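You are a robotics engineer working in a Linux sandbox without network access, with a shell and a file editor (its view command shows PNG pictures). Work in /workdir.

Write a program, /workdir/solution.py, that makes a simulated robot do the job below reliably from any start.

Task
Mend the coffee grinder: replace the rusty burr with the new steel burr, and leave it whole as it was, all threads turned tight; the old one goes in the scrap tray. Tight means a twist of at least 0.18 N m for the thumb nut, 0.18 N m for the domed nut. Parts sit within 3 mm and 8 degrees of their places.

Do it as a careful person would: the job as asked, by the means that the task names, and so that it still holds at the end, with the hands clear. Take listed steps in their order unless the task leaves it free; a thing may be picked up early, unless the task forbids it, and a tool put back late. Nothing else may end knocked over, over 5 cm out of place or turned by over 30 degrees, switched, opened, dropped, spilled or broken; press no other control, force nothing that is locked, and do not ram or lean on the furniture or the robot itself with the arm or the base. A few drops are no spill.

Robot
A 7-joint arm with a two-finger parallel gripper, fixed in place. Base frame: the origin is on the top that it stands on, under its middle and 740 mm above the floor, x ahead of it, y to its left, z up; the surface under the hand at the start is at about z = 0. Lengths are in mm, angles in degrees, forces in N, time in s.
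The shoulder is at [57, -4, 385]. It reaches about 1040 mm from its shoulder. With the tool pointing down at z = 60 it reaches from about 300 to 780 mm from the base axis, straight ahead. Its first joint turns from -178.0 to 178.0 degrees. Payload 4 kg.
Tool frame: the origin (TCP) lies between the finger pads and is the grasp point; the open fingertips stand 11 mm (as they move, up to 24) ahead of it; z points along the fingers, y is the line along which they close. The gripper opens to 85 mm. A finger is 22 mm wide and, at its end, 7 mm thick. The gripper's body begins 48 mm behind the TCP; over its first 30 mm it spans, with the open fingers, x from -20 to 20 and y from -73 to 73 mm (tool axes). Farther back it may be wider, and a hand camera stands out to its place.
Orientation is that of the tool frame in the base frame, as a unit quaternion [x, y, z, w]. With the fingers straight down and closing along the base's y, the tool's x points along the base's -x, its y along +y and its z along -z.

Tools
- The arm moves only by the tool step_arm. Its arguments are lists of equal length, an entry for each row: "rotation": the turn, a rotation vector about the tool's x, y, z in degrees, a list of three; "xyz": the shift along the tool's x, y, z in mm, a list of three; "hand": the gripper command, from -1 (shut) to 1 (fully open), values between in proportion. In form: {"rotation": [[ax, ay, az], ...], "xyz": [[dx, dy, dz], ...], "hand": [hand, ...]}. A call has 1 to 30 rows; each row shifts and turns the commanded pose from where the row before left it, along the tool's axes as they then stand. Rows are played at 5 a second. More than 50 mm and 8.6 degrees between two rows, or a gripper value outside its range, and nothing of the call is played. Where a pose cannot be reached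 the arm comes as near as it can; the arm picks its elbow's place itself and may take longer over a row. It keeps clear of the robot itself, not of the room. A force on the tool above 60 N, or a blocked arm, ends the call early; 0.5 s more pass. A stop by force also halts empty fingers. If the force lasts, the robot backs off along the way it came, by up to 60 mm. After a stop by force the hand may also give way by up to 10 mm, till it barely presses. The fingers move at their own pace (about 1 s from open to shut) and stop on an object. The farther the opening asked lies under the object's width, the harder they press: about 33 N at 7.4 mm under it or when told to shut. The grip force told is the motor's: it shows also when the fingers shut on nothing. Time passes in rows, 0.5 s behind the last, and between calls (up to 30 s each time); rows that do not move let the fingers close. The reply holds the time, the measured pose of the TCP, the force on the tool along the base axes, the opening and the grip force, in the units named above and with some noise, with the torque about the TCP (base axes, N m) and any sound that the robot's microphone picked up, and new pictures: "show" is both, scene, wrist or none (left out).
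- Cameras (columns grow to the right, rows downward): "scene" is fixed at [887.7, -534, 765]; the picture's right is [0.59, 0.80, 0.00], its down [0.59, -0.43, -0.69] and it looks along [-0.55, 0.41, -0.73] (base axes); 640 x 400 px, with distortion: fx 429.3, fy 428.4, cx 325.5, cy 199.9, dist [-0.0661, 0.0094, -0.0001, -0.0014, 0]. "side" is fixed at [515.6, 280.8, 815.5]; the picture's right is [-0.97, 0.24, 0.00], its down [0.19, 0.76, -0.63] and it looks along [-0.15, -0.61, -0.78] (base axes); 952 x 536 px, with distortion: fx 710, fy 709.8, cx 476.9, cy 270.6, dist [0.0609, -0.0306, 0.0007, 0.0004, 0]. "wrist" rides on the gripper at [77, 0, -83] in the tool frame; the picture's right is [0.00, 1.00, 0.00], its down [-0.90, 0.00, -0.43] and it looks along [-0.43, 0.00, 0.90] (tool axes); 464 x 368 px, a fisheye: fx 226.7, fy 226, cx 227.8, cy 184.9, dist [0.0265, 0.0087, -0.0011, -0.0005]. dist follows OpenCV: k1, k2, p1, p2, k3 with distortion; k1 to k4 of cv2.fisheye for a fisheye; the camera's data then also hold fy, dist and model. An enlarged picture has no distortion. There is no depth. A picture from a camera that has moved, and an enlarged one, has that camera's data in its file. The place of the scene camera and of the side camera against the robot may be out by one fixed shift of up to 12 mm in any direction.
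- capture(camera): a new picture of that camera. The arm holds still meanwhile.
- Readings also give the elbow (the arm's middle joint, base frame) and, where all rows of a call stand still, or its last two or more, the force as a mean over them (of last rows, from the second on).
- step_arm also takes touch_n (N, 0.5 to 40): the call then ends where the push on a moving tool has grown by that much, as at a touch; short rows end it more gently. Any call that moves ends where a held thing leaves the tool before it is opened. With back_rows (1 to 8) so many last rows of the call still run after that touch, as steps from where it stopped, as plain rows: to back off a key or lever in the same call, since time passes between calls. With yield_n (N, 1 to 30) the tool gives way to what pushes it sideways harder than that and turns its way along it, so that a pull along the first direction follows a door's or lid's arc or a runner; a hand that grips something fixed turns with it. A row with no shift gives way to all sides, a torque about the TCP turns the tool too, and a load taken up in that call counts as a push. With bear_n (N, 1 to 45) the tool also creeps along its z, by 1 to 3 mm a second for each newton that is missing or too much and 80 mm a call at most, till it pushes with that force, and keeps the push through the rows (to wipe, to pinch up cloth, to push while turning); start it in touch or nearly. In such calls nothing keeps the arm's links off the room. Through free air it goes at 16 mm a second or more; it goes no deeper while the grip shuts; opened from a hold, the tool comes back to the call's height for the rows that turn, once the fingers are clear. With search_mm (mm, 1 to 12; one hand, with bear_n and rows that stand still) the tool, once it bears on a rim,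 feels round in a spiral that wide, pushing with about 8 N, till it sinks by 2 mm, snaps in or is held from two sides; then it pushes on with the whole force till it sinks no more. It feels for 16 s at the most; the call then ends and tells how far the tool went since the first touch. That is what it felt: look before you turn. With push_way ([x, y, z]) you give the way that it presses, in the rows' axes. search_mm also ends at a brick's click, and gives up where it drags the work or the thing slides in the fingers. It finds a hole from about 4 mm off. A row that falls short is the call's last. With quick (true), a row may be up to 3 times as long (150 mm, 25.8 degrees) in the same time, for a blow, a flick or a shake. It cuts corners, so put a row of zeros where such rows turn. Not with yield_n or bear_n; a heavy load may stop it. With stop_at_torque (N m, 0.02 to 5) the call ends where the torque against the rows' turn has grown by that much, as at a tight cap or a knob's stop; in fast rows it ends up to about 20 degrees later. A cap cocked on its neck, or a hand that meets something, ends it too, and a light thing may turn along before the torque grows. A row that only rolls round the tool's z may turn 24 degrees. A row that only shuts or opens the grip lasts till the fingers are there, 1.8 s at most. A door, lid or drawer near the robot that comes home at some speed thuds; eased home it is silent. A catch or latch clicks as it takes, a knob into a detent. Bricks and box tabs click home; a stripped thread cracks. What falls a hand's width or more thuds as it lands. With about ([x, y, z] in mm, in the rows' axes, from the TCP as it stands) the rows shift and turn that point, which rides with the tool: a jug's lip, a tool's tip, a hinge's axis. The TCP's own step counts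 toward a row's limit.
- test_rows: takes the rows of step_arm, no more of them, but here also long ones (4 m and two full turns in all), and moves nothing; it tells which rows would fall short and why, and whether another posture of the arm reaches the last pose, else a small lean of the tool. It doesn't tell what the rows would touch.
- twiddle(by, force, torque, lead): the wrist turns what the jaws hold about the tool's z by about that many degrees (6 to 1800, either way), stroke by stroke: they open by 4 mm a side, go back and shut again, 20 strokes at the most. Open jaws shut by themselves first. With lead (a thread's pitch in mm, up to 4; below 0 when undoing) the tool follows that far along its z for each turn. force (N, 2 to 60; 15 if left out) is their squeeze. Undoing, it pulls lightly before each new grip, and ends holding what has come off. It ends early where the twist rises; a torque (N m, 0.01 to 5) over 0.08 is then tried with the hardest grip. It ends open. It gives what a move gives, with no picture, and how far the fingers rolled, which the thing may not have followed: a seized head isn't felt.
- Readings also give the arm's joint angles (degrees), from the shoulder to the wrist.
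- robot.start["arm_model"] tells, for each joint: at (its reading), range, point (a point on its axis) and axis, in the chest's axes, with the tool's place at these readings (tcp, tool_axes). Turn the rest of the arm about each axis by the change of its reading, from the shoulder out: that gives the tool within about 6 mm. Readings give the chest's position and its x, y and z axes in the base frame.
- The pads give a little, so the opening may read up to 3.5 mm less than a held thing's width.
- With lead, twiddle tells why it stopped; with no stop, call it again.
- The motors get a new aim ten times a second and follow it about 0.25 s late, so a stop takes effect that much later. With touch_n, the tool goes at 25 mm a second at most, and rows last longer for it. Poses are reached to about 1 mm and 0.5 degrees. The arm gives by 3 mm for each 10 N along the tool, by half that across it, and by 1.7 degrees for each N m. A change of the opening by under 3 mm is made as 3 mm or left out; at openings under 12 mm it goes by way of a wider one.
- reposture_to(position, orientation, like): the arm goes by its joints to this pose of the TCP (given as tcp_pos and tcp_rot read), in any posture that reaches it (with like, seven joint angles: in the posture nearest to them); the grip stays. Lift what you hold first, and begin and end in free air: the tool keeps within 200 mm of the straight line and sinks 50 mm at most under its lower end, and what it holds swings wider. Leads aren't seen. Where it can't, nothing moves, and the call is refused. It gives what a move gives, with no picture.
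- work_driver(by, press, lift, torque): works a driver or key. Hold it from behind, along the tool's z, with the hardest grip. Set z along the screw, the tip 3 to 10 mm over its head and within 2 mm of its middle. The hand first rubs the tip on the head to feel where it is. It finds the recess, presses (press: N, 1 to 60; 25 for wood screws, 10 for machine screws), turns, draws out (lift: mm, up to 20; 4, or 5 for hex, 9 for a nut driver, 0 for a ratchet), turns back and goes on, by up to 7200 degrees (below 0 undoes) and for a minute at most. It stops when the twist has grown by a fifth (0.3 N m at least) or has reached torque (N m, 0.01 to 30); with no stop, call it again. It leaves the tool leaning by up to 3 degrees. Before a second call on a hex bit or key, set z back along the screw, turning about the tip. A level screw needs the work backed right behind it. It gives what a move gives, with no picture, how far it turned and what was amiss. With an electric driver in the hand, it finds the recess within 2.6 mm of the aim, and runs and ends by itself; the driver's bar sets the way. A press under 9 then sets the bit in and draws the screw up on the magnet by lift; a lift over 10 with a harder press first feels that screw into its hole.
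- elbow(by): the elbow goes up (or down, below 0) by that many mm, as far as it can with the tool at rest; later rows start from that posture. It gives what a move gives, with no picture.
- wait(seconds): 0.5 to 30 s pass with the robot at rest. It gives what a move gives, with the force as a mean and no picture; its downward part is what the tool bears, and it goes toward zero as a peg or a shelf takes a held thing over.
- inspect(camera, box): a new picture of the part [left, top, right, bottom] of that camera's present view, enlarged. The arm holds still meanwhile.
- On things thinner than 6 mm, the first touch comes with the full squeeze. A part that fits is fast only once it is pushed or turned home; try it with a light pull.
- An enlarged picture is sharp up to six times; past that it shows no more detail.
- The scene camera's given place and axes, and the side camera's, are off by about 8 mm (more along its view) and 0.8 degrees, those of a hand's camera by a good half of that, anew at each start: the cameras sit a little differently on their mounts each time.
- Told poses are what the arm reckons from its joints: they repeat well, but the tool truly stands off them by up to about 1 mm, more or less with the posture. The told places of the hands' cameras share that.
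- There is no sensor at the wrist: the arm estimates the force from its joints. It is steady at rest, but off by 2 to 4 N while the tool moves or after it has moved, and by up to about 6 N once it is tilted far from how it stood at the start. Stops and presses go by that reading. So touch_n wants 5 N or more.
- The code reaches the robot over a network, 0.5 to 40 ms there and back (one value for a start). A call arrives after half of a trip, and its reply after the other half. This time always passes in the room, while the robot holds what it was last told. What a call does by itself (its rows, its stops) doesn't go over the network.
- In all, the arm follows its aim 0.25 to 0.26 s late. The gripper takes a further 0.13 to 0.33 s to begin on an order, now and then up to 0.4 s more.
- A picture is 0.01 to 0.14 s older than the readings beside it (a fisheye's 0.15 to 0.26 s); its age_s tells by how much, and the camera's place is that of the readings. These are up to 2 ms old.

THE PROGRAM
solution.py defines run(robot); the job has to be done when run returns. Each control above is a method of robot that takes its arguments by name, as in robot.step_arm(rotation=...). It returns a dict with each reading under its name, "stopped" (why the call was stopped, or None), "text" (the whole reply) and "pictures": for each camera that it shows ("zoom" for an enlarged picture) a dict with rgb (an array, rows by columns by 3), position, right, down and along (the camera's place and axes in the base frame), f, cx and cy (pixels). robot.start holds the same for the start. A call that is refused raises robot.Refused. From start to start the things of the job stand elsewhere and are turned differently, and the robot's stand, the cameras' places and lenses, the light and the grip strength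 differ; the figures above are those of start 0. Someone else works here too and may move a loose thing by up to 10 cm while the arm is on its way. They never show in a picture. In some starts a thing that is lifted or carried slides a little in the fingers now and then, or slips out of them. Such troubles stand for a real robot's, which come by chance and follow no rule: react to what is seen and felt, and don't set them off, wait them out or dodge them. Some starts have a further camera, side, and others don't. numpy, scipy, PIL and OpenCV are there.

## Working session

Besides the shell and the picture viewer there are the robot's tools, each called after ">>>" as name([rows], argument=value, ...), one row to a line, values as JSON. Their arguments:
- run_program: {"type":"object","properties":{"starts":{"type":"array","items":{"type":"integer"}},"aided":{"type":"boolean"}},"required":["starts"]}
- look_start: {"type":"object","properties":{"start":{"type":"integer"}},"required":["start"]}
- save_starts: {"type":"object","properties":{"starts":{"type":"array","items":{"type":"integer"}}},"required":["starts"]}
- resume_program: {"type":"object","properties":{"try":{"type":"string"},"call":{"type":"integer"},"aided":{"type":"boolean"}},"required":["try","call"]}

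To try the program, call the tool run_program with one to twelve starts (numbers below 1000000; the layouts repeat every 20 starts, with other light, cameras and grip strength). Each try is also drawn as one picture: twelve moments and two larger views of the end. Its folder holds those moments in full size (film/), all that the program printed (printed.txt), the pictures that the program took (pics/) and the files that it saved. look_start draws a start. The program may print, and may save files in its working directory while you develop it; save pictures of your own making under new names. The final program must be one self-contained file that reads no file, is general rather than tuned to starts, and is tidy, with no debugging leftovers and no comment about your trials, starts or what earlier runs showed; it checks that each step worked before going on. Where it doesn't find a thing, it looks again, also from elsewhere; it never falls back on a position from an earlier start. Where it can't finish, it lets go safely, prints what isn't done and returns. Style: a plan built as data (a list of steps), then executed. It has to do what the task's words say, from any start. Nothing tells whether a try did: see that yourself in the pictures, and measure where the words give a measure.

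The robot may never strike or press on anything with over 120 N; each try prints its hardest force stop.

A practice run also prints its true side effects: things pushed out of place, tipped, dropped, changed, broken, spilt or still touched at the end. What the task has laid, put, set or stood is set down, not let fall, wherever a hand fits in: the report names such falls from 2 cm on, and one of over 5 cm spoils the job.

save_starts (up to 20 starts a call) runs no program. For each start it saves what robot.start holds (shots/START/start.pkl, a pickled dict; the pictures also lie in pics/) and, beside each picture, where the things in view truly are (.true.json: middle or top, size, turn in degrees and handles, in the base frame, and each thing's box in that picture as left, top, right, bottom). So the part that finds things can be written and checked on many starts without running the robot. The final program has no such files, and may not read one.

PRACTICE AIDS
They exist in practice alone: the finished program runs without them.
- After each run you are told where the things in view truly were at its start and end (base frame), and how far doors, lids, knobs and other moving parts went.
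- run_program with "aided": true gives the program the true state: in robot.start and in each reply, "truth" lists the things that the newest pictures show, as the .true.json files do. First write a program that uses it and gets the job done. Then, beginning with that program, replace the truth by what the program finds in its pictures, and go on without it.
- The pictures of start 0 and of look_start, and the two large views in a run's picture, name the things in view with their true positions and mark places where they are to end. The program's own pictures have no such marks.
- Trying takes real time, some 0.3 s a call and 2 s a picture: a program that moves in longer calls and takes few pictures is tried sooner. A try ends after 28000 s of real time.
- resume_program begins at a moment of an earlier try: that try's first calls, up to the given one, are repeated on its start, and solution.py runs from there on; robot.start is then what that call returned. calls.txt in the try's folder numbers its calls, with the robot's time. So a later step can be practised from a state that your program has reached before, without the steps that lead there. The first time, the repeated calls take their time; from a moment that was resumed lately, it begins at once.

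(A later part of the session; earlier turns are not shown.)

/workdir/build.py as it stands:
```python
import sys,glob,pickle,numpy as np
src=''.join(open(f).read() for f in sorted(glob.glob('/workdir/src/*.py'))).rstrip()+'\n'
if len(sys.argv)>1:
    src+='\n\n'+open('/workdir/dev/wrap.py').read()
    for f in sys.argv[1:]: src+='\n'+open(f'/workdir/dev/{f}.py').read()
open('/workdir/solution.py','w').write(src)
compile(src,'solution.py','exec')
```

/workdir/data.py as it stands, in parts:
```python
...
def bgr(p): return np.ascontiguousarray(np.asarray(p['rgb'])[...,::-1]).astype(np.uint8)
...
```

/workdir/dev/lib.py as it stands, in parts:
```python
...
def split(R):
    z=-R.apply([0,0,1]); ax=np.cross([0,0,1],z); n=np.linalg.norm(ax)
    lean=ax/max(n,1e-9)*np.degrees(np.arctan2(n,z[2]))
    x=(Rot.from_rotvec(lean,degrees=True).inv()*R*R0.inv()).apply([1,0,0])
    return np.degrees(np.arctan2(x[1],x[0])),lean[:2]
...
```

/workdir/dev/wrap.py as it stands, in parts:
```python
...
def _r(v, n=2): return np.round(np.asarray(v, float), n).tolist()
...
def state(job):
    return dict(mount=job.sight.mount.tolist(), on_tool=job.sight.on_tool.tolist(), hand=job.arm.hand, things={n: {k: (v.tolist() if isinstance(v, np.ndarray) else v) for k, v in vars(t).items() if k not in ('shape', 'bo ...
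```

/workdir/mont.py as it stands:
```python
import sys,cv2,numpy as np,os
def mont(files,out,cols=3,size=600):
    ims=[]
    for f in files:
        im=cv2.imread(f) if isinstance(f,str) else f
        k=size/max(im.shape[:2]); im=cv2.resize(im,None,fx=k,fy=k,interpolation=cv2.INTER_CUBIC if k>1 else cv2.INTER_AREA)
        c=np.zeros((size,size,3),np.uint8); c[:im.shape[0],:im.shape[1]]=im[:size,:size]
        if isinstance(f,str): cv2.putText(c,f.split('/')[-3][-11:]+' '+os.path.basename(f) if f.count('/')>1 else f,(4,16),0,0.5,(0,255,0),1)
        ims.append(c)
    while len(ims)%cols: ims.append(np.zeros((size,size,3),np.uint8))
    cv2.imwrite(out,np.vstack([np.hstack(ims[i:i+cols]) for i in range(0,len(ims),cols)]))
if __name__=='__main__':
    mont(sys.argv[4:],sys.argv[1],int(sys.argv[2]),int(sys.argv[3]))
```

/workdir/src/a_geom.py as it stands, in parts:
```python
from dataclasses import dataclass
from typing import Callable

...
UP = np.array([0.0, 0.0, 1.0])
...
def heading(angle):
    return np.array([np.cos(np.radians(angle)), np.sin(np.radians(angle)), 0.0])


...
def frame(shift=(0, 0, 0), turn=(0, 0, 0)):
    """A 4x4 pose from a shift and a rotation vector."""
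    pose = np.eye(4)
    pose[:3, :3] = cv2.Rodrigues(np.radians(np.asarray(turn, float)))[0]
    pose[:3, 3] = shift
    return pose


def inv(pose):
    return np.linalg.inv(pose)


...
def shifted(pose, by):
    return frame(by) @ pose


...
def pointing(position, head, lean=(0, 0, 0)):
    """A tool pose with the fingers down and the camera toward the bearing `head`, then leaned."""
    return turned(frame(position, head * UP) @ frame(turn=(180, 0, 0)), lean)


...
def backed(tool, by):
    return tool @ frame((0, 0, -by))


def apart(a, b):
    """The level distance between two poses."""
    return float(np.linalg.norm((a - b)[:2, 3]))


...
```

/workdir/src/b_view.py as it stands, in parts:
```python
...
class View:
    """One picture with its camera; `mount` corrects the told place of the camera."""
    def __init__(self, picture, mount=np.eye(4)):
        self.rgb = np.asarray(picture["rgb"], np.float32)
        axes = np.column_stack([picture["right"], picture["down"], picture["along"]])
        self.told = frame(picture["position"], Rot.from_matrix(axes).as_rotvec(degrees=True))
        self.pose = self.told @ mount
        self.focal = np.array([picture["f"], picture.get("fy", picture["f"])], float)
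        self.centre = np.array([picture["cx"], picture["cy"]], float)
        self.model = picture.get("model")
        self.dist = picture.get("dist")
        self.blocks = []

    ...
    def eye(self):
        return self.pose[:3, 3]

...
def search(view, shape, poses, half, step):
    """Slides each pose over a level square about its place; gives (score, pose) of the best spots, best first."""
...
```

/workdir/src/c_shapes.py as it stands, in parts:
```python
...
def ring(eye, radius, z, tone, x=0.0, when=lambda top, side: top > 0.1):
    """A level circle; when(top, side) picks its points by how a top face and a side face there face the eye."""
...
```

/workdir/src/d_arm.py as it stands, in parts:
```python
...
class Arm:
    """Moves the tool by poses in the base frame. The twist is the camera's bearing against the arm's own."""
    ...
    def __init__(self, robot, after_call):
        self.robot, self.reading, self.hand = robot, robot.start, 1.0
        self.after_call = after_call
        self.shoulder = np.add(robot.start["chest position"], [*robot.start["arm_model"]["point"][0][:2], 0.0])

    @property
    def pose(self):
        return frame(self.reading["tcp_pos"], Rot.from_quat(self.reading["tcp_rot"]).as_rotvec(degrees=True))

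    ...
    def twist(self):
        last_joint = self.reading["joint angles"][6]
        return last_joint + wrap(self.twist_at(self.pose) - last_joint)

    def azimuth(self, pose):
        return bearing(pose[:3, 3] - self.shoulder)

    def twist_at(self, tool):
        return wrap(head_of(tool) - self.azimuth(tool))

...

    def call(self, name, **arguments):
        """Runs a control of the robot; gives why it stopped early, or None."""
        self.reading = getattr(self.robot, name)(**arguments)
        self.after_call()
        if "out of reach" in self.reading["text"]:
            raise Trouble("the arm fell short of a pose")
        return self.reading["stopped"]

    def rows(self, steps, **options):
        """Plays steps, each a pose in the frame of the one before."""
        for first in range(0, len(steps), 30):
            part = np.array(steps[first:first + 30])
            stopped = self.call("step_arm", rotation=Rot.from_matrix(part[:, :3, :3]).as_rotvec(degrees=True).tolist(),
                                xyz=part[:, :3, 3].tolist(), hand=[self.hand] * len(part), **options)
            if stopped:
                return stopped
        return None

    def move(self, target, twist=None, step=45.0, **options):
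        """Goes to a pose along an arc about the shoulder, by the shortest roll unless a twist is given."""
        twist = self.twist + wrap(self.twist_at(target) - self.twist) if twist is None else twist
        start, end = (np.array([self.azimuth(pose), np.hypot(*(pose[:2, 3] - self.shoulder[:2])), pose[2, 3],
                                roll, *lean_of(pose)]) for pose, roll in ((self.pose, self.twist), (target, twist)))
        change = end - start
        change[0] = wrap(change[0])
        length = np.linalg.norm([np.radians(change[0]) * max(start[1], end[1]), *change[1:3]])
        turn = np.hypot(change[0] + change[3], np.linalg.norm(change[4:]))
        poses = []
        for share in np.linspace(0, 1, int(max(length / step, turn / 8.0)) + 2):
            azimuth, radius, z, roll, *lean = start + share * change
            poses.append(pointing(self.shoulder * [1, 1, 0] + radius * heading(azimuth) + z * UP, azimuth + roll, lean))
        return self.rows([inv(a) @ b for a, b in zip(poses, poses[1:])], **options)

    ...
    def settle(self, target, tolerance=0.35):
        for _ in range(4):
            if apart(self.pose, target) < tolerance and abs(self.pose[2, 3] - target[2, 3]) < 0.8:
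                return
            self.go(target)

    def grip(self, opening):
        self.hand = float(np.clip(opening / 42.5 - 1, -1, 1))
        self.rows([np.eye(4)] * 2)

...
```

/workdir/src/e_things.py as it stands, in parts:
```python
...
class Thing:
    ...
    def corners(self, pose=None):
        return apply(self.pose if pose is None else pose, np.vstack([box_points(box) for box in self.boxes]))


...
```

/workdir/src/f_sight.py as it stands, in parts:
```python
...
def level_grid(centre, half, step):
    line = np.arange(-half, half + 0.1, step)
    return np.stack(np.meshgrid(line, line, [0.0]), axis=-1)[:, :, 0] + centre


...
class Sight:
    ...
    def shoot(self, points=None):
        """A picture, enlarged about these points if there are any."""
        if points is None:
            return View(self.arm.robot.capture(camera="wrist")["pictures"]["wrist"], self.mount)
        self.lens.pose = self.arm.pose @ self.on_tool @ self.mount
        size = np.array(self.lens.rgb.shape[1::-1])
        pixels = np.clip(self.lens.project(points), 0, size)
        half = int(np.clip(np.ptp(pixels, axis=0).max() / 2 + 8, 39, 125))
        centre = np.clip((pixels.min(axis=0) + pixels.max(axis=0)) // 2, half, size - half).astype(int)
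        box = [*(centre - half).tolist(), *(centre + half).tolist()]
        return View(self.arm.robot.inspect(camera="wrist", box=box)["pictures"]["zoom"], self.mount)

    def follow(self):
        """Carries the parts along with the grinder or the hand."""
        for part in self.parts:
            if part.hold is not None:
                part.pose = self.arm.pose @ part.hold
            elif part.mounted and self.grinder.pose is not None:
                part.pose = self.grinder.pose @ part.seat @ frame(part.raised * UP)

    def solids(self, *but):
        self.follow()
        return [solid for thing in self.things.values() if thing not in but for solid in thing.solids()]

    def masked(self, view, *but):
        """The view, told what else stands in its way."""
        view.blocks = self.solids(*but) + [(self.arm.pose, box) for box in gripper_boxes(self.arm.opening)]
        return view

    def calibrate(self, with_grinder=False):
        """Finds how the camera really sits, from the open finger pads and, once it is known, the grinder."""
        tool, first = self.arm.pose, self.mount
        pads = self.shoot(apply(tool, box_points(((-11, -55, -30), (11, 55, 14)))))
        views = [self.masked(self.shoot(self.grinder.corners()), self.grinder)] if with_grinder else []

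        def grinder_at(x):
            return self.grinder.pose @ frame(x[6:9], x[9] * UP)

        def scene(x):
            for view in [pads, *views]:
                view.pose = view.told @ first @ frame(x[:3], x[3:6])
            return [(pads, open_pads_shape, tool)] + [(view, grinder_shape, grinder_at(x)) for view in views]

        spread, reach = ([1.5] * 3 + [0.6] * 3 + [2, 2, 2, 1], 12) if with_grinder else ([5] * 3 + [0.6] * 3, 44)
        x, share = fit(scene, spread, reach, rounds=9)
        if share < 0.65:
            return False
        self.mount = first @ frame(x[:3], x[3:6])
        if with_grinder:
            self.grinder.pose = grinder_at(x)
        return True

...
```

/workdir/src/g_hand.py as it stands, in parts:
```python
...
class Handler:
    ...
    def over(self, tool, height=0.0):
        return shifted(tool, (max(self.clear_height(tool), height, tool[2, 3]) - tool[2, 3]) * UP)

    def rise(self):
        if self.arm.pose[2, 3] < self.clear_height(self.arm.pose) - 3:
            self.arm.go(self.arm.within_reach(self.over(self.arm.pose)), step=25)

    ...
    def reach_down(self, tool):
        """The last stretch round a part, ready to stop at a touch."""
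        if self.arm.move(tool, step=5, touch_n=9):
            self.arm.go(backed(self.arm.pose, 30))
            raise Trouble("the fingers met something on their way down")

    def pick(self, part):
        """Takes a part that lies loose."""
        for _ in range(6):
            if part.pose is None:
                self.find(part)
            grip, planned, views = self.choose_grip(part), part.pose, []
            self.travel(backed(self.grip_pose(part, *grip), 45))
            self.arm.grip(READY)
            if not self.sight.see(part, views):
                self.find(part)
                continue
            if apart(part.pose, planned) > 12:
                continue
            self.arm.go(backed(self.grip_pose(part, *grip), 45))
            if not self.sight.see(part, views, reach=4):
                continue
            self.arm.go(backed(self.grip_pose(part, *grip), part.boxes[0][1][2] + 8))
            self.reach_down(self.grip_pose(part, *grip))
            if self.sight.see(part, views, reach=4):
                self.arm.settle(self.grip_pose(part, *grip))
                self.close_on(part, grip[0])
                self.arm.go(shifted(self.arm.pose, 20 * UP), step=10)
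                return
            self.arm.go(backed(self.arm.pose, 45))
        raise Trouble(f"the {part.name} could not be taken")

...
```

>>> run_program(starts=[0,1,11,16])

```text
start 0: the program ran to its end; ended at 49 s after 43 calls; force stops 0; side effects: none; picture: runs/008_start0/film.png
truly, at the start (base frame, mm): new steel burr middle [359.0, -217.0, 30.0], turned 147.0 degrees; bridge bar middle [480.0, -195.0, 119.0], turned 0.0 degrees; grinder crank middle [480.0, -232.0, 150.0], turned 0.0 degrees; thumb nut middle [418.0, -195.0, 132.0], turned 0.0 degrees; thumb nut middle [542.0, -195.0, 132.0], turned 0.0 degrees; domed nut middle [480.0, -195.0, 160.0], turned 0.0 degrees; rusty burr middle [480.0, -195.0, 90.0], turned 0.0 degrees; mend scrap top [652.0, -175.0, 13.0], turned -4.0 degrees; blue coffee grinder middle [480.0, -195.0, 85.0], turned 0.0 degrees; grey project board middle [480.0, -215.0, 5.0], turned 0.0 degrees
truly, at the end (base frame, mm): new steel burr middle [346.0, -120.0, 30.0], turned -47.0 degrees; bridge bar middle [480.0, -195.0, 119.0], turned 0.0 degrees; grinder crank middle [480.0, -232.0, 150.0], turned 0.0 degrees; thumb nut middle [418.0, -195.0, 132.0], turned 0.0 degrees; thumb nut middle [542.0, -195.0, 132.0], turned 0.0 degrees; domed nut middle [480.0, -195.0, 160.0], turned 0.0 degrees; rusty burr middle [480.0, -195.0, 90.0], turned 0.0 degrees; mend scrap top [652.0, -175.0, 13.0], turned -4.0 degrees; blue coffee grinder middle [480.0, -195.0, 85.0], turned 0.0 degrees; grey project board middle [480.0, -215.0, 5.0], turned 0.0 degrees; scrap tray middle [652.0, -175.0, 21.0], turned -4.0 degrees
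scrap tray [649.0, -174.1, 1.3] 176.0 0.0
new burr [357.3, -216.2, 8.4] 0.0 0.0
grinder [479.9, -194.4, 0.8] 0.1 0.0
[43, 22] 48.6

start 1: the program ran to its end; ended at 46 s after 41 calls; force stops 0; side effects: none; picture: runs/008_start1/film.png
truly, at the start (base frame, mm): new steel burr middle [741.0, -225.0, 30.0], turned 171.0 degrees; bridge bar middle [682.0, -53.0, 119.0], turned 135.0 degrees; grinder crank middle [708.0, -27.0, 150.0], turned 135.0 degrees; thumb nut middle [726.0, -97.0, 132.0], turned 135.0 degrees; thumb nut middle [639.0, -9.0, 132.0], turned 135.0 degrees; domed nut middle [682.0, -53.0, 160.0], turned 135.0 degrees; rusty burr middle [682.0, -53.0, 90.0], turned 135.0 degrees; mend scrap top [547.0, 54.0, 13.0], turned 131.0 degrees; yellow t-shirt middle [306.0, 208.0, 22.0], its own corners (two of the hem, then the upper outer ends) [[325.0, 259.0, 3.0], [308.0, 200.0, 2.0], [239.0, 228.0, 1.0], [419.0, 157.0, 1.0]], the middle of its top edge [299.0, 150.0, 2.0], 22% lying open; scrap tray middle [547.0, 54.0, 21.0], turned 131.0 degrees
truly, at the end (base frame, mm): new steel burr middle [727.0, 97.0, 30.0], turned -135.0 degrees; bridge bar middle [682.0, -53.0, 119.0], turned 135.0 degrees; grinder crank middle [708.0, -27.0, 150.0], turned 135.0 degrees; thumb nut middle [726.0, -97.0, 132.0], turned 135.0 degrees; thumb nut middle [639.0, -9.0, 132.0], turned 135.0 degrees; domed nut middle [682.0, -53.0, 160.0], turned 135.0 degrees; rusty burr middle [682.0, -53.0, 90.0], turned 135.0 degrees; mend scrap top [547.0, 54.0, 13.0], turned 131.0 degrees; blue coffee grinder middle [682.0, -53.0, 85.0], turned 135.0 degrees; grey project board middle [696.0, -39.0, 5.0], turned 135.0 degrees; scrap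 tray middle [547.0, 54.0, 21.0], turned 131.0 degrees; yellow t-shirt middle [306.0, 208.0, 22.0], its own corners (two of the hem, then the upper outer ends) [[325.0, 259.0, 3.0], [308.0, 200.0, 2.0], [239.0, 228.0, 1.0], [419.0, 157.0, 1.0]], the middle of its top edge [299.0, 150.0, 2.0], 22% lying open
scrap tray [546.5, 55.8, 4.9] 131.0 0.0
new burr [741.2, -224.9, 8.0] -0.0 0.0
grinder [682.0, -52.4, 0.3] 135.1 0.0
[41, 22] 46.1

start 11: the program ran to its end; ended at 43 s after 63 calls; force stops 0; side effects: none; picture: runs/008_start11/film.png
truly, at the start (base frame, mm): new steel burr middle [453.0, 230.0, 27.0], turned -103.0 degrees; bridge bar middle [445.0, 480.0, 119.0], turned 90.0 degrees; grinder crank middle [482.0, 480.0, 150.0], turned 90.0 degrees; thumb nut middle [445.0, 418.0, 132.0], turned 90.0 degrees; thumb nut middle [445.0, 542.0, 132.0], turned 90.0 degrees; domed nut middle [445.0, 480.0, 160.0], turned 90.0 degrees; rusty burr middle [445.0, 480.0, 90.0], turned 90.0 degrees; mend scrap top [425.0, 652.0, 13.0], turned 86.0 degrees; blue coffee grinder middle [445.0, 480.0, 85.0], turned 90.0 degrees
truly, at the end (base frame, mm): new steel burr middle [453.0, 230.0, 27.0], turned -103.0 degrees; bridge bar middle [445.0, 480.0, 119.0], turned 90.0 degrees; grinder crank middle [482.0, 480.0, 150.0], turned 90.0 degrees; thumb nut middle [445.0, 418.0, 132.0], turned 90.0 degrees; thumb nut middle [445.0, 542.0, 132.0], turned 90.0 degrees; domed nut middle [445.0, 480.0, 160.0], turned 90.0 degrees; rusty burr middle [445.0, 480.0, 90.0], turned 90.0 degrees; mend scrap top [425.0, 652.0, 13.0], turned 86.0 degrees; blue coffee grinder middle [445.0, 480.0, 85.0], turned 90.0 degrees; scrap tray middle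 [425.0, 652.0, 21.0], turned 86.0 degrees; grey project board middle [465.0, 480.0, 5.0], turned 90.0 degrees
scrap tray [426.4, 647.1, 14.6] 86.0 0.0
new burr [488.7, 326.2, 10.9] 0.5 23.3
grinder [445.8, 480.6, 1.5] 90.0 0.0
Traceback (most recent call last):
  File "solution.py", line 1252, in run
    job.pick(b); job.park(b)
    ~~~~~~~~^^^
  File "solution.py", line 919, in pick
    self.find(part)
    ~~~~~~~~~^^^^^^
  File "solution.py", line 862, in find
    raise Trouble(f"the {thing.name} is nowhere to be seen")
<run_path>.Trouble: the new burr is nowhere to be seen

[63, 244] 42.2

start 16: the program ran to its end; ended at 51 s after 43 calls; force stops 0; side effects: none; picture: runs/008_start16/film.png
truly, at the start (base frame, mm): new steel burr middle [300.0, -31.0, 30.0], turned 73.0 degrees; bridge bar middle [430.0, -95.0, 119.0], turned 0.0 degrees; grinder crank middle [430.0, -132.0, 150.0], turned 0.0 degrees; thumb nut middle [368.0, -95.0, 132.0], turned 0.0 degrees; thumb nut middle [492.0, -95.0, 132.0], turned 0.0 degrees; domed nut middle [430.0, -95.0, 160.0], turned 0.0 degrees; rusty burr middle [430.0, -95.0, 90.0], turned 0.0 degrees; mend scrap top [602.0, -75.0, 13.0], turned -4.0 degrees; blue coffee grinder middle [430.0, -95.0, 85.0], turned 0.0 degrees; scrap tray middle [602.0, -75.0, 21.0], turned -4.0 degrees; grey project board middle [430.0, -115.0, 5.0], turned 0.0 degrees
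truly, at the end (base frame, mm): new steel burr middle [281.0, -186.0, 30.0], turned -123.0 degrees; bridge bar middle [430.0, -95.0, 119.0], turned 0.0 degrees; grinder crank middle [430.0, -132.0, 150.0], turned 0.0 degrees; thumb nut middle [368.0, -95.0, 132.0], turned 0.0 degrees; thumb nut middle [492.0, -95.0, 132.0], turned 0.0 degrees; domed nut middle [430.0, -95.0, 160.0], turned 0.0 degrees; rusty burr middle [430.0, -95.0, 90.0], turned 0.0 degrees; mend scrap top [602.0, -75.0, 13.0], turned -4.0 degrees; blue coffee grinder middle [430.0, -95.0, 85.0], turned 0.0 degrees; grey project board middle [430.0, -115.0, 5.0], turned 0.0 degrees; scrap tray middle [602.0, -75.0, 21.0], turned -4.0 degrees
scrap tray [604.0, -76.0, 9.6] -4.1 0.0
new burr [298.9, -31.4, 8.0] -0.0 0.0
grinder [430.2, -95.5, -0.5] -0.0 0.0
[43, 22] 50.9
```

```bash
cd /workdir; wc -l src/*.py dev/wrap.py; cat runs/008_start0/log.txt | cut -c1-230; cat > fv.py <<'E'
import sys,pickle,cv2,numpy as np,glob
from mont import mont
# fv.py cols size run_start:ids ...
cols,size=int(sys.argv[1]),int(sys.argv[2]); ims=[]
for a in sys.argv[3:]:
    d,ids=a.split(':'); r,s=d.split('_')
    F=pickle.load(open(f'runs/{r}_start{s}/fits.pkl','rb'))
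    for i in ids.split(','):
        ims.append(cv2.imdecode(F[int(i)],1))
mont(ims,'v/a.png',cols,size)
E
grep fit# runs/008_start11/log.txt | head -24 | cut -c1-170
```

```text
  108 src/a_geom.py
  192 src/b_view.py
  123 src/c_shapes.py
  124 src/d_arm.py
   57 src/e_things.py
  192 src/f_sight.py
  203 src/g_hand.py
  190 src/h_job.py
   55 dev/wrap.py
 1244 total
1 t=1.0 grip<survey n=2  p=[405.6,-360.8,416.3] h=180.0 l=[0.1,-0.0] F=[0.0,0.0,0.0] T=-0.01 o=85.2 q=15.8,-127.9 
   fit#1 calibrate<survey open_pads v=1 q=0.97 x=[2.43,-0.52,-2.92,0.28,0.13,-0.11] at=[405.6,-360.8,416.3] yaw=180.0 tilt=179.9 
3 t=5.7 go<travel<look_down_on n=20  p=[436.5,-153.1,289.6] h=-21.7 l=[-0.1,0.2] F=[0.1,0.8,0.4] T=0.1 o=85.2 q=-20.9,-9.0 
   fit#2 see_grinder<scan_grinder<survey grinder v=1 q=0.99 x=[0.93,1.55,-0.21,0.1] at=[478.93,-194.45,-0.21] yaw=0.1 tilt=0.0 
   fit#3 see_grinder<scan_grinder<survey grinder v=1 q=1.00 x=[-0.0,0.0,0.0,0.0] at=[478.93,-194.44,-0.21] yaw=0.1 tilt=0.0 
8 t=8.1 go<travel<survey n=3  p=[479.2,-194.3,220.4] h=-25.3 l=[0.1,-0.2] F=[-0.5,1.2,0.3] T=-0.02 o=85.2 q=-18.3,-12.1 
   fit#4 see_grinder<survey grinder v=1 q=0.97 x=[2.12,-0.4,-0.31,0.02] at=[481.05,-194.84,-0.51] yaw=0.1 tilt=0.0 
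   fit#5 calibrate<survey grinder v=2 q=0.98 x=[0.12,-0.31,0.03,-0.04,-0.11,-0.01,-1.11,0.46,1.34,-0.04] at=[479.94,-194.38,0.82] yaw=0.1 tilt=0.0 
   fit#6 note_crank<survey crank_arm v=1 q=1.00 x=[-0.42,-0.33,-0.51,0.06] at=[479.61,-193.96,125.32] yaw=-89.9 tilt=0.0 
   fit#7 note_crank<survey crank_arm v=1 q=0.37 x=[0.03,-0.44,-0.05,-2.8] at=[479.98,-194.81,125.78] yaw=-2.7 tilt=0.0 
   fit#8 note_crank<survey crank_arm v=1 q=0.12 x=[0.28,0.12,0.26,-0.26] at=[479.82,-194.1,126.08] yaw=89.8 tilt=0.0 
   fit#9 note_crank<survey crank_arm v=1 q=0.25 x=[0.13,0.45,0.02,3.47] at=[479.82,-194.83,125.85] yaw=-176.5 tilt=0.0 
13 t=9.3 go<travel<look_down_on n=2  p=[443.1,-178.1,290.6] h=-25.0 l=[-0.1,-0.4] F=[-0.3,0.4,2.9] T=0.05 o=85.2 q=-20.4,-9.0 
   fit#10 examine<scan<find tray v=1 q=0.90 x=[-4.89,-1.13,-8.52,6.0] at=[648.95,-174.11,1.31] yaw=176.0 tilt=0.0 
   fit#11 examine<scan<find tray v=1 q=0.91 x=[-0.18,0.06,-0.02,0.21,0.28,-0.03] at=[649.13,-174.19,1.29] yaw=176.0 tilt=0.4 
16 t=12.9 go<travel<look_down_on n=1  p=[444.3,-177.1,289.8] h=-24.8 l=[-0.1,0.4] F=[-1.4,0.8,0.7] T=0.02 o=85.2 q=-20.2,-9.6 
   fit#12 examine<scan<find burr v=1 q=0.87 x=[-2.6,0.22,-1.41] at=[357.35,-216.16,8.42] yaw=0.0 tilt=0.0 
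   fit#13 examine<scan<find burr v=1 q=0.87 x=[-0.18,0.07,0.26,0.11,0.46] at=[357.16,-216.09,8.68] yaw=0.0 tilt=0.5 
19 t=18.1 go<travel<pick n=18  p=[356.8,-216.8,214.1] h=-165.1 l=[0.3,-0.2] F=[0.7,2.1,1.5] T=0.0 o=85.2 q=14.8,-118.2 
20 t=19.8 grip<pick n=2  p=[356.9,-216.9,214.1] h=-165.1 l=[0.3,-0.2] F=[0.7,2.0,1.5] T=-0.01 o=37.6 q=14.8,-118.1 
   fit#14 see<pick burr v=1 q=0.92 x=[1.69,0.48,0.01] at=[359.04,-215.68,8.43] yaw=-0.0 tilt=0.0 
   fit#15 see<pick burr v=1 q=0.92 x=[0.0,0.0,-0.01] at=[359.04,-215.68,8.42] yaw=-0.0 tilt=0.0 
22 t=21.0 go<pick n=3  p=[358.2,-215.8,102.8] h=-164.9 l=[0.2,0.6] F=[0.2,0.0,1.3] T=0.01 o=37.6 q=9.6,-112.5 
   fit#16 see<pick burr v=1 q=0.97 x=[1.04,-0.74,-0.76] at=[360.08,-216.41,7.66] yaw=-0.0 tilt=0.0 
   fit#17 see<pick burr v=2 q=0.59 x=[-0.01,-0.0,0.02] at=[360.07,-216.41,7.68] yaw=-0.0 tilt=0.0 
24 t=21.9 go<pick n=1  p=[361.0,-215.9,89.1] h=-164.6 l=[-0.4,-0.3] F=[-0.2,0.4,0.9] T=0.0 o=37.6 q=8.0,-111.4 
25 t=23.8 reach_down<pick n=7 {'touch_n': 9} p=[359.5,-216.8,56.8] h=-165.1 l=[0.1,-0.2] F=[0.6,1.5,0.3] T=0.03 o=37.6 q=5.2,-109.9 
   fit#18 see<pick burr v=1 q=1.00 x=[-0.88,0.7,1.05] at=[359.21,-215.71,8.71] yaw=-0.0 tilt=0.0 
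   fit#19 see<pick burr v=3 q=0.71 x=[-0.25,-0.05,0.29] at=[358.96,-215.75,9.0] yaw=-0.0 tilt=0.0 
27 t=24.7 go<settle<pick n=1  p=[359.3,-216.0,59.6] h=-165.1 l=[0.2,0.3] F=[0.6,2.4,0.5] T=-0.01 o=37.6 q=6.2,-110.3 
28 t=25.4 go<settle<pick n=1  p=[359.7,-215.2,58.4] h=-165.1 l=[-0.1,-0.2] F=[-0.5,0.9,0.2] T=0.05 o=37.6 q=5.6,-110.1 
29 t=26.1 go<settle<pick n=1  p=[358.7,-215.8,58.3] h=-165.1 l=[0.2,0.1] F=[-0.6,0.8,1.3] T=0.03 o=37.6 q=5.9,-110.1 
30 t=26.8 go<settle<pick n=1  p=[359.5,-216.4,59.4] h=-165.1 l=[-0.2,-0.3] F=[0.7,1.6,0.6] T=0.02 o=37.6 q=5.7,-110.0 
31 t=28.4 grip<close_on<pick n=2  p=[358.8,-215.8,59.2] h=-165.1 l=[-0.2,-0.3] F=[0.5,1.7,0.6] T=0.03 o=21.6 q=5.6,-110.0 
32 t=29.5 go<pick n=3  p=[359.6,-215.3,79.0] h=-165.1 l=[-0.2,-0.3] F=[-0.6,0.0,-1.6] T=-0.02 o=21.6 q=7.4,-110.4 
33 t=31.5 go<rise<park n=7  p=[359.3,-215.4,242.8] h=-165.1 l=[-0.2,-0.3] F=[-0.6,0.2,0.0] T=-0.07 o=21.6 q=17.1,-120.1 
35 t=40.7 go<travel<park n=21  p=[346.1,-119.2,242.6] h=0.1 l=[-0.0,0.6] F=[0.4,1.6,-2.1] T=0.0 o=21.6 q=-23.5,11.5 
37 t=42.0 go<set_down<park n=4  p=[345.0,-118.7,104.4] h=-0.0 l=[-0.1,0.2] F=[-0.9,1.3,-0.9] T=0.04 o=21.6 q=-7.7,-1.1 
   fit#20 see_held<set_down<park burr v=1 q=0.80 x=[0.63,-0.43,0.34,-0.06] at=[345.18,-119.23,54.25] yaw=0.0 tilt=0.1 hold=[0.38,0.43,50.15]
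39 t=43.1 go<set_down<park n=2  p=[345.3,-119.7,71.8] h=-0.1 l=[-0.1,0.2] F=[1.2,-0.1,-0.7] T=0.02 o=21.6 q=-3.0,-2.1 
40 t=45.8 set_down<park n=18 {'touch_n': 6} p=[345.5,-119.5,59.6] h=-0.1 l=[-0.1,0.2] F=[-0.2,1.6,-0.3] T=0.1 o=21.6 q=-1.5,-2.2 ["stopped in row 11: the force on the tool changed by as much as was asked; the commanded pose now li
41 t=47.3 grip<let_go<set_down n=2  p=[345.5,-119.5,59.6] h=-0.1 l=[-0.1,0.2] F=[-0.1,1.6,-0.5] T=0.11 o=37.9 q=-1.5,-2.2 
42 t=48.6 go<set_down<park n=4  p=[345.2,-120.2,105.1] h=-0.1 l=[-0.1,0.1] F=[1.9,1.2,0.4] T=0.0 o=37.9 q=-7.7,-0.8 
   fit#21 see<set_down<park burr v=1 q=0.95 x=[-0.18,-0.44,-0.66] at=[345.51,-120.47,9.16] yaw=0.0 tilt=0.0 
   fit#22 see<set_down<park burr v=1 q=0.95 x=[-0.02,0.0,-0.03] at=[345.49,-120.47,9.13] yaw=0.0 tilt=0.0 
   fit#1 calibrate<survey open_pads v=1 q=0.97 x=[4.31,-3.71,6.96,0.2,0.22,0.18] at=[200.2,414.0,408.2] yaw=180.0 tilt=180.0 
   fit#2 see_grinder<scan_grinder<survey grinder v=1 q=0.99 x=[-1.79,0.37,-0.13,0.05] at=[445.63,480.21,-0.13] yaw=90.1 tilt=0.0 
   fit#3 see_grinder<scan_grinder<survey grinder v=1 q=0.99 x=[-0.03,-0.04,-0.01,0.0] at=[445.67,480.19,-0.13] yaw=90.1 tilt=0.0 
   fit#4 see_grinder<survey grinder v=1 q=0.88 x=[2.36,-0.15,1.7,0.2] at=[445.82,482.54,1.57] yaw=90.3 tilt=0.0 
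   fit#5 calibrate<survey grinder v=2 q=0.98 x=[0.18,-0.21,-0.49,-0.06,-0.12,-0.01,-1.98,0.02,-0.09,-0.27] at=[445.82,480.57,1.48] yaw=90.0 tilt=0.0 
   fit#6 note_crank<survey crank_arm v=1 q=1.00 x=[-0.75,-0.08,-1.25,-0.19] at=[445.07,480.49,125.23] yaw=-0.2 tilt=0.0 
   fit#7 note_crank<survey crank_arm v=1 q=0.19 x=[0.97,-0.05,0.18,-2.88] at=[445.87,481.54,126.66] yaw=87.1 tilt=0.0 
   fit#8 note_crank<survey crank_arm v=1 q=0.13 x=[-0.1,0.52,0.12,4.25] at=[445.92,480.05,126.6] yaw=-175.8 tilt=0.0 
   fit#9 note_crank<survey crank_arm v=1 q=0.13 x=[0.05,-0.1,0.07,-0.15] at=[445.72,480.52,126.55] yaw=-90.2 tilt=0.0 
   fit#10 examine<scan<find tray v=1 q=0.96 x=[-1.5,-0.55,4.07,-3.99] at=[426.36,647.07,14.55] yaw=86.0 tilt=0.0 
   fit#11 examine<scan<find tray v=1 q=0.97 x=[0.53,0.06,-0.96,-0.32,-0.73,-0.13] at=[426.34,647.61,13.59] yaw=85.9 tilt=0.8 
   fit#12 examine<scan<find burr v=1 q=0.00 x=[0.0,0.0,0.0] at=[429.82,564.57,10.48] yaw=0.0 tilt=0.0 
   fit#13 examine<scan<find burr v=1 q=0.00 x=[0.0,0.0,0.0,0.0,0.0] at=[429.82,564.57,10.48] yaw=0.0 tilt=0.0 
   fit#14 examine<scan<find burr v=1 q=0.34 x=[-0.8,-2.18,0.37,1.95,-1.14] at=[429.02,578.14,13.06] yaw=-0.4 tilt=24.0 
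   fit#15 examine<scan<find burr v=1 q=0.14 x=[-0.04,0.04,-0.07,-0.37,0.46] at=[416.13,572.49,13.49] yaw=2.0 tilt=22.2 
   fit#16 examine<scan<find burr v=1 q=0.07 x=[-0.63,0.12,-0.05,0.05,-0.59] at=[415.57,556.83,13.68] yaw=-1.8 tilt=21.5 
   fit#17 examine<scan<find burr v=1 q=0.00 x=[0.0,0.0,0.0,0.0,0.0] at=[429.82,548.83,13.54] yaw=-0.0 tilt=22.0 
   fit#18 examine<scan<find burr v=1 q=0.09 x=[-0.12,0.03,0.01,1.0,-0.23] at=[443.32,556.73,13.5] yaw=2.0 tilt=21.7 
   fit#19 examine<scan<find burr v=1 q=0.17 x=[0.28,3.02,0.16,-1.41,-3.88] at=[443.56,575.36,14.34] yaw=-2.7 tilt=24.9 
   fit#20 examine<scan<find burr v=1 q=0.00 x=[0.0,0.0,0.0] at=[431.82,374.57,10.48] yaw=0.0 tilt=0.0 
   fit#21 examine<scan<find burr v=1 q=0.00 x=[0.0,0.0,0.0,0.0,0.0] at=[431.82,374.57,10.48] yaw=0.0 tilt=0.0 
   fit#22 examine<scan<find burr v=1 q=0.00 x=[0.0,0.0,0.0,0.0,0.0] at=[431.82,390.3,13.54] yaw=0.0 tilt=22.0 
   fit#23 examine<scan<find burr v=1 q=0.08 x=[-0.78,0.23,-0.28,-0.83,-0.11] at=[417.36,382.69,13.57] yaw=1.9 tilt=21.5 
   fit#24 examine<scan<find burr v=1 q=0.05 x=[-1.31,1.62,-0.54,-2.21,-3.82] at=[416.72,368.23,13.16] yaw=-1.1 tilt=20.1 
```

```bash
cd /workdir; grep -h "stopped in" runs/008_start0/log.txt | cut -c150-; cat > dev/e6.py <<'E'
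def run(robot):
    arm=Arm(robot,lambda:None)
    C=[arm.pose.copy()]
    def play(steps,**kw):
        for s in steps: C[0]=C[0]@s
        arm.rows(steps,**kw)
    def err():
        m=arm.pose; d=m[:3,3]-C[0][:3,3]; r=Rot.from_matrix(m[:3,:3]@C[0][:3,:3].T).as_rotvec(degrees=True)
        return f"{_r(d,1)}{_r(r,1)}".replace(', ',',')
    def by(v,n=1,still=0):
        play([frame(C[0][:3,:3].T@np.array(v,float)/n)]*n+[np.eye(4)]*still)
    def to(T,n):
        rel=inv(C[0])@T; rv=Rot.from_matrix(rel[:3,:3]).as_rotvec(degrees=True); P=[frame(rel[:3,3]*i/n,rv*i/n) for i in range(n+1)]
        play([inv(a)@b for a,b in zip(P,P[1:])])
    p=arm.pose[:3,3]; az=arm.azimuth(arm.pose)
    T=pointing(arm.shoulder*[1,1,0]+480*heading(az)+260*UP,az+np.clip(arm.twist,-60,60))
    to(T,14); print('arrive',err()); 
    r=robot.inspect(camera='wrist',box=[100,100,200,200]); print([k for k in r], r['text'][:200])
    for i in range(2): arm.call('wait',seconds=0.5); print('wait',err())
    o=[]
    for i in range(6): by([0,0,-3],2); o.append(err())
    print('down',*o)
    o=[]
    for i in range(6): by([0.3,0,0]); o.append(err())
    for i in range(6): by([-0.3,0,0]); o.append(err())
    print('x',*o)
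    o=[]
    for i in range(4): by([0,0.4,0]); o.append(err())
    for i in range(4): by([0,-0.4,0]); o.append(err())
    print('y',*o)
    o=[]
    for i in range(4): by([0,0,10]); by([0,0,-10],4); o.append(err())
    print('redo',*o)
    o=[]
    for i in range(4): by([0,0,0]); o.append(err())
    print('zero',*o)
E
python3 build.py e6
```

```text
 the force on the tool changed by as much as was asked; the commanded pose now lies on the row's line,as far along as the tool got"]
```

>>> run_program(starts=[0,5])

```text
start 0: the program ran to its end; ended at 36 s after 42 calls; force stops 0; side effects: none; picture: runs/009_start0/film.png
truly, at the start (base frame, mm): new steel burr middle [359.0, -217.0, 30.0], turned 147.0 degrees; bridge bar middle [480.0, -195.0, 119.0], turned 0.0 degrees; grinder crank middle [480.0, -232.0, 150.0], turned 0.0 degrees; thumb nut middle [418.0, -195.0, 132.0], turned 0.0 degrees; thumb nut middle [542.0, -195.0, 132.0], turned 0.0 degrees; domed nut middle [480.0, -195.0, 160.0], turned 0.0 degrees; rusty burr middle [480.0, -195.0, 90.0], turned 0.0 degrees; mend scrap top [652.0, -175.0, 13.0], turned -4.0 degrees; blue coffee grinder middle [480.0, -195.0, 85.0], turned 0.0 degrees; grey project board middle [480.0, -215.0, 5.0], turned 0.0 degrees
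truly, at the end (base frame, mm): new steel burr middle [359.0, -217.0, 30.0], turned 147.0 degrees; bridge bar middle [480.0, -195.0, 119.0], turned 0.0 degrees; grinder crank middle [480.0, -232.0, 150.0], turned 0.0 degrees; thumb nut middle [418.0, -195.0, 132.0], turned 0.0 degrees; thumb nut middle [542.0, -195.0, 132.0], turned 0.0 degrees; domed nut middle [480.0, -195.0, 160.0], turned 0.0 degrees; rusty burr middle [480.0, -195.0, 90.0], turned 0.0 degrees; mend scrap top [652.0, -175.0, 13.0], turned -4.0 degrees; blue coffee grinder middle [480.0, -195.0, 85.0], turned 0.0 degrees; grey project board middle [480.0, -215.0, 5.0], turned 0.0 degrees; scrap tray middle [652.0, -175.0, 21.0], turned -4.0 degrees
arrive [-0.3,0.4,-0.9][-0.3,-0.0,0.1]
['stopped', 'text', '3.83 times; it has an f, cx and cy of its own', 'pictures'] 3.83 times; it has an f, cx and cy of its own
wait [-0.1,0.5,-0.5][-0.3,0.0,-0.0]
wait [-0.1,0.5,-0.6][-0.3,-0.0,-0.0]
down [-0.0,0.2,-0.7][-0.3,0.0,-0.0] [-0.2,0.5,-0.7][-0.3,-0.0,-0.0] [-0.1,0.4,-0.3][-0.3,-0.0,-0.0] [0.2,0.2,-1.4][-0.3,-0.0,-0.0] [0.2,0.0,-0.6][-0.3,-0.0,-0.0] [0.1,0.0,-0.5][-0.3,-0.0,-0.0]
x [-0.4,0.2,-0.5][-0.3,-0.0,-0.0] [-0.7,0.2,-0.5][-0.3,-0.0,-0.0] [-1.0,0.2,-0.6][-0.3,-0.0,-0.0] [-0.3,-0.4,-0.9][-0.3,-0.0,-0.0] [-0.1,0.5,-0.9][-0.3,-0.0,-0.0] [-0.5,0.4,-0.8][-0.3,-0.0,-0.0] [-0.2,0.4,-0.8][-0.3,-0.0,-0.0] [0.1,0.4,-0.8][-0.3,-0.0,-0.0] [-0.2,-0.6,-0.8][-0.3,-0.0,-0.0] [0.1,-0.5,-0.9][-0.3,-0.0,-0.0] [-0.3,0.2,-0.8][-0.3,-0.0,-0.0] [-0.0,0.2,-0.7][-0.3,-0.0,-0.0]
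y [-0.0,-0.2,-0.8][-0.3,-0.0,-0.0] [-0.0,-0.6,-0.8][-0.3,-0.0,-0.0] [-0.1,0.5,-1.1][-0.3,-0.0,-0.0] [-0.0,0.0,-1.0][-0.3,-0.0,-0.0] [-0.0,0.4,-1.0][-0.3,-0.0,-0.0] [-0.0,0.8,-1.0][-0.3,-0.0,-0.0] [-0.0,-0.4,-1.0][-0.3,-0.0,-0.0] [-0.0,0.2,-1.1][-0.3,-0.0,-0.0]
redo [-0.0,0.3,-0.7][-0.3,-0.0,-0.0] [-0.4,0.4,-0.8][-0.3,-0.0,-0.0] [-0.0,0.4,-1.0][-0.3,-0.0,-0.0] [-0.0,0.4,-1.1][-0.3,-0.0,-0.0]
zero [0.1,0.2,-0.8][-0.3,-0.0,-0.0] [0.1,0.2,-0.8][-0.3,-0.0,-0.0] [0.1,0.2,-0.8][-0.3,-0.0,-0.0] [0.1,0.2,-0.8][-0.3,-0.0,-0.0]

start 5: the program ran to its end; ended at 36 s after 42 calls; force stops 0; side effects: none; picture: runs/009_start5/film.png
truly, at the start (base frame, mm): new steel burr middle [358.0, 326.0, 30.0], turned 90.0 degrees; bridge bar middle [445.0, 480.0, 119.0], turned 90.0 degrees; grinder crank middle [482.0, 480.0, 150.0], turned 90.0 degrees; thumb nut middle [445.0, 418.0, 132.0], turned 90.0 degrees; thumb nut middle [445.0, 542.0, 132.0], turned 90.0 degrees; domed nut middle [445.0, 480.0, 160.0], turned 90.0 degrees; rusty burr middle [445.0, 480.0, 90.0], turned 90.0 degrees; mend scrap top [425.0, 652.0, 13.0], turned 86.0 degrees
truly, at the end (base frame, mm): new steel burr middle [358.0, 326.0, 30.0], turned 90.0 degrees; bridge bar middle [445.0, 480.0, 119.0], turned 90.0 degrees; grinder crank middle [482.0, 480.0, 150.0], turned 90.0 degrees; thumb nut middle [445.0, 418.0, 132.0], turned 90.0 degrees; thumb nut middle [445.0, 542.0, 132.0], turned 90.0 degrees; domed nut middle [445.0, 480.0, 160.0], turned 90.0 degrees; rusty burr middle [445.0, 480.0, 90.0], turned 90.0 degrees; mend scrap top [425.0, 652.0, 13.0], turned 86.0 degrees; blue coffee grinder middle [445.0, 480.0, 85.0], turned 90.0 degrees
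arrive [0.1,0.0,1.0][-0.1,0.3,-0.1]
['stopped', 'text', '3.83 times; it has an f, cx and cy of its own', 'pictures'] 3.83 times; it has an f, cx and cy of its own
wait [0.1,0.1,1.3][-0.1,0.2,0.1]
wait [0.1,0.1,1.2][-0.1,0.2,0.1]
down [0.2,0.1,1.0][-0.1,0.2,0.1] [-0.0,0.2,-0.2][-0.1,0.2,0.1] [-0.2,0.4,0.8][-0.1,0.2,0.1] [-0.1,0.1,0.5][-0.1,0.2,0.1] [0.1,0.5,1.0][-0.1,0.2,0.1] [-0.0,0.5,0.6][-0.1,0.2,0.1]
x [0.8,0.0,0.3][-0.1,0.2,0.1] [0.4,0.1,0.5][-0.1,0.2,0.1] [0.1,0.0,0.4][-0.1,0.2,0.1] [-0.2,0.0,0.4][-0.1,0.2,0.1] [0.4,-0.2,0.6][-0.1,0.2,0.1] [-0.0,-0.1,0.7][-0.1,0.2,0.1] [0.3,-0.1,0.6][-0.1,0.2,0.1] [0.6,-0.1,0.6][-0.1,0.2,0.1] [-0.1,0.3,0.7][-0.1,0.2,0.1] [0.3,0.2,0.5][-0.1,0.2,0.1] [0.6,0.3,0.6][-0.1,0.2,0.1] [1.0,0.3,0.6][-0.1,0.2,0.1]
y [-0.2,0.2,0.4][-0.1,0.2,0.1] [0.4,0.7,0.4][-0.1,0.2,0.1] [0.3,0.3,0.3][-0.1,0.2,0.1] [0.3,-0.1,0.4][-0.1,0.2,0.1] [0.3,0.3,0.4][-0.1,0.2,0.1] [0.3,0.7,0.4][-0.1,0.2,0.1] [-0.2,0.0,0.3][-0.1,0.2,0.1] [-0.1,0.5,0.5][-0.1,0.2,0.1]
redo [-0.2,0.4,0.8][-0.1,0.2,0.1] [0.1,0.4,0.7][-0.1,0.2,0.1] [-0.0,0.5,0.6][-0.1,0.2,0.1] [0.3,0.4,1.0][-0.1,0.2,0.1]
zero [0.3,0.4,1.0][-0.1,0.2,0.1] [0.3,0.5,1.0][-0.1,0.2,0.1] [0.3,0.5,1.0][-0.1,0.2,0.1] [0.3,0.5,1.0][-0.1,0.2,0.1]
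```

```bash
cd /workdir; python3 - <<'E'
def sub(f,a,b):
    s=open(f).read(); assert a in s,(f,a); open(f,'w').write(s.replace(a,b))
f='src/d_arm.py'
sub(f,'''        self.after_call = after_call
''','''        self.after_call = after_call
        self.aim, self.at_rest = self.pose, False
''')
sub(f,'''    def call(self, name, **arguments):
        """Runs a control of the robot; gives why it stopped early, or None."""
        self.reading = getattr(self.robot, name)(**arguments)
''','''    def call(self, name, **arguments):
        """Runs a control of the robot; gives why it stopped early, or None.

        The joints stick and slip about their aim, so the aim is drawn only half way toward each reading.
        """
        self.reading, self.at_rest = getattr(self.robot, name)(**arguments), name == "wait"
        miss = inv(self.aim) @ self.pose
        trust = 1.0 if self.reading["stopped"] or np.linalg.norm(miss[:3, 3]) > 2.5 else 0.0 if self.at_rest else 0.5
        self.aim = self.aim @ frame(trust * miss[:3, 3], trust * turn_of(miss))
''')
sub(f,'''            part = np.array(steps[first:first + 30])
            stopped = self.call("step_arm", rotation=Rot.from_matrix(part[:, :3, :3]).as_rotvec(degrees=True).tolist(),
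                                xyz=part[:, :3, 3].tolist(), hand=[self.hand] * len(part), **options)
''','''            batch = steps[first:first + 30]
            self.aim = reduce(np.matmul, batch, self.aim)
            stopped = self.call("step_arm", rotation=[turn_of(step).tolist() for step in batch],
                                xyz=[step[:3, 3].tolist() for step in batch], hand=[self.hand] * len(batch), **options)
''')
sub(f,"self.twist_at(self.pose) - last_joint","self.twist_at(self.aim) - last_joint")
sub(f,"((self.pose, self.twist), (target, twist))","((self.aim, self.twist), (target, twist))")
sub(f,'''    def grip(self, opening):''','''    def rest(self):
        """Lets the arm come to a stand, as a picture is a little older than its readings."""
        if not self.at_rest:
            self.call("wait", seconds=0.5)

    def grip(self, opening):''')
sub(f,'''        for _ in range(4):
            if apart(self.pose, target) < tolerance and abs(self.pose[2, 3] - target[2, 3]) < 0.8:''','''        for _ in range(5):
            if apart(self.pose, target) < tolerance and abs(self.pose[2, 3] - target[2, 3]) < 1.0:''')
sub('src/a_geom.py','from typing','from functools import reduce\nfrom typing')
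sub('src/a_geom.py','''def inv(pose):''','''def turn_of(pose):
    return Rot.from_matrix(pose[:3, :3]).as_rotvec(degrees=True)


def inv(pose):''')
sub('src/b_view.py',"frame(picture[\"position\"], Rot.from_matrix(axes).as_rotvec(degrees=True))","frame(picture[\"position\"], turn_of(axes))")
f='src/f_sight.py'
sub(f,'''        if points is None:
            return View''','''        self.arm.rest()
        if points is None:
            return View''')
sub(f,'''        tool, first = self.arm.pose, self.mount
''','''        self.arm.rest()
        tool, first = self.arm.pose, self.mount
''')
sub(f,'''        self.follow()
        view = self.masked(self.shoot(part.corners()), part)''','''        view = self.masked(self.shoot(part.corners(self.arm.pose @ part.hold)), part)''')
# local moves start from the aim
import re
for f in ('src/g_hand.py','src/h_job.py'):
    s=open(f).read()
    s=s.replace('backed(self.arm.pose,','backed(self.arm.aim,').replace('shifted(self.arm.pose,','shifted(self.arm.aim,').replace('self.over(self.arm.pose)','self.over(self.arm.aim)')
    open(f,'w').write(s)
E
ls runs/008_start11/pics | head -30
cat > t10.py <<'E'
from devv import *
st=pickle.load(open('runs/008_start11/state.pkl','rb')); M=np.array(st['mount'])
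ims=[]
def top(eye): return [ring(eye,11.05,42,'light'),ring(eye,6.1,42,'dark')]
for f in sorted(glob.glob('runs/008_start11/pics/*wrist.png'))[2:6]:
    j=json.load(open(f[:-4]+'.json')); j['rgb']=cv2.imread(f)[...,::-1]; v=View(j,M)
    cells=level_grid(np.array([445,480,9.]),240,80).reshape(-1,3)
    for sh in (burr_shape,top):
        r=search(v,sh,[frame(c) for c in cells],40,2)
        print(f[-14:],[(round(a,2),p[:2,3].round().tolist()) for a,p in r[:5]])
    ims.append(bgr(j))
mont(ims,'v/a.png',4,464)
E
python3 t10.py
```

```text
000_scene.json
000_scene.png
000_side.json
000_side.png
000_wrist.json
000_wrist.png
002_zoom.json
002_zoom.png
004_wrist.json
004_wrist.png
005_wrist.json
005_wrist.png
006_zoom.json
006_zoom.png
008_zoom.json
008_zoom.png
010_zoom.json
010_zoom.png
011_zoom.json
011_zoom.png
012_zoom.json
012_zoom.png
013_zoom.json
013_zoom.png
015_wrist.json
015_wrist.png
016_zoom.json
016_zoom.png
019_wrist.json
019_wrist.png
/005_wrist.png [(0.45, [435.0, 548.0]), (0.43, [433.0, 360.0]), (0.43, [433.0, 360.0]), (0.42, [553.0, 442.0]), (0.41, [459.0, 456.0])]
/005_wrist.png [(0.47, [461.0, 458.0]), (0.43, [517.0, 458.0]), (0.4, [439.0, 386.0]), (0.32, [455.0, 276.0]), (0.31, [439.0, 538.0])]
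/015_wrist.png [(0.48, [431.0, 564.0]), (0.43, [431.0, 370.0]), (0.43, [459.0, 470.0]), (0.39, [517.0, 470.0]), (0.3, [499.0, 436.0])]
/015_wrist.png [(0.47, [459.0, 470.0]), (0.47, [517.0, 470.0]), (0.38, [439.0, 396.0]), (0.32, [437.0, 546.0]), (0.31, [455.0, 274.0])]
/019_wrist.png [(0.48, [429.0, 564.0]), (0.44, [431.0, 374.0]), (0.42, [457.0, 468.0]), (0.4, [517.0, 470.0]), (0.31, [497.0, 436.0])]
/019_wrist.png [(0.48, [517.0, 470.0]), (0.47, [459.0, 470.0]), (0.38, [437.0, 396.0]), (0.33, [439.0, 548.0]), (0.32, [455.0, 274.0])]
/025_wrist.png [(0.5, [481.0, 436.0]), (0.41, [485.0, 436.0]), (0.32, [443.0, 450.0]), (0.25, [453.0, 224.0]), (0.25, [397.0, 468.0])]
/025_wrist.png [(0.41, [177.0, 740.0]), (0.39, [435.0, 450.0]), (0.36, [463.0, 426.0]), (0.35, [447.0, 258.0]), (0.27, [391.0, 496.0])]
```

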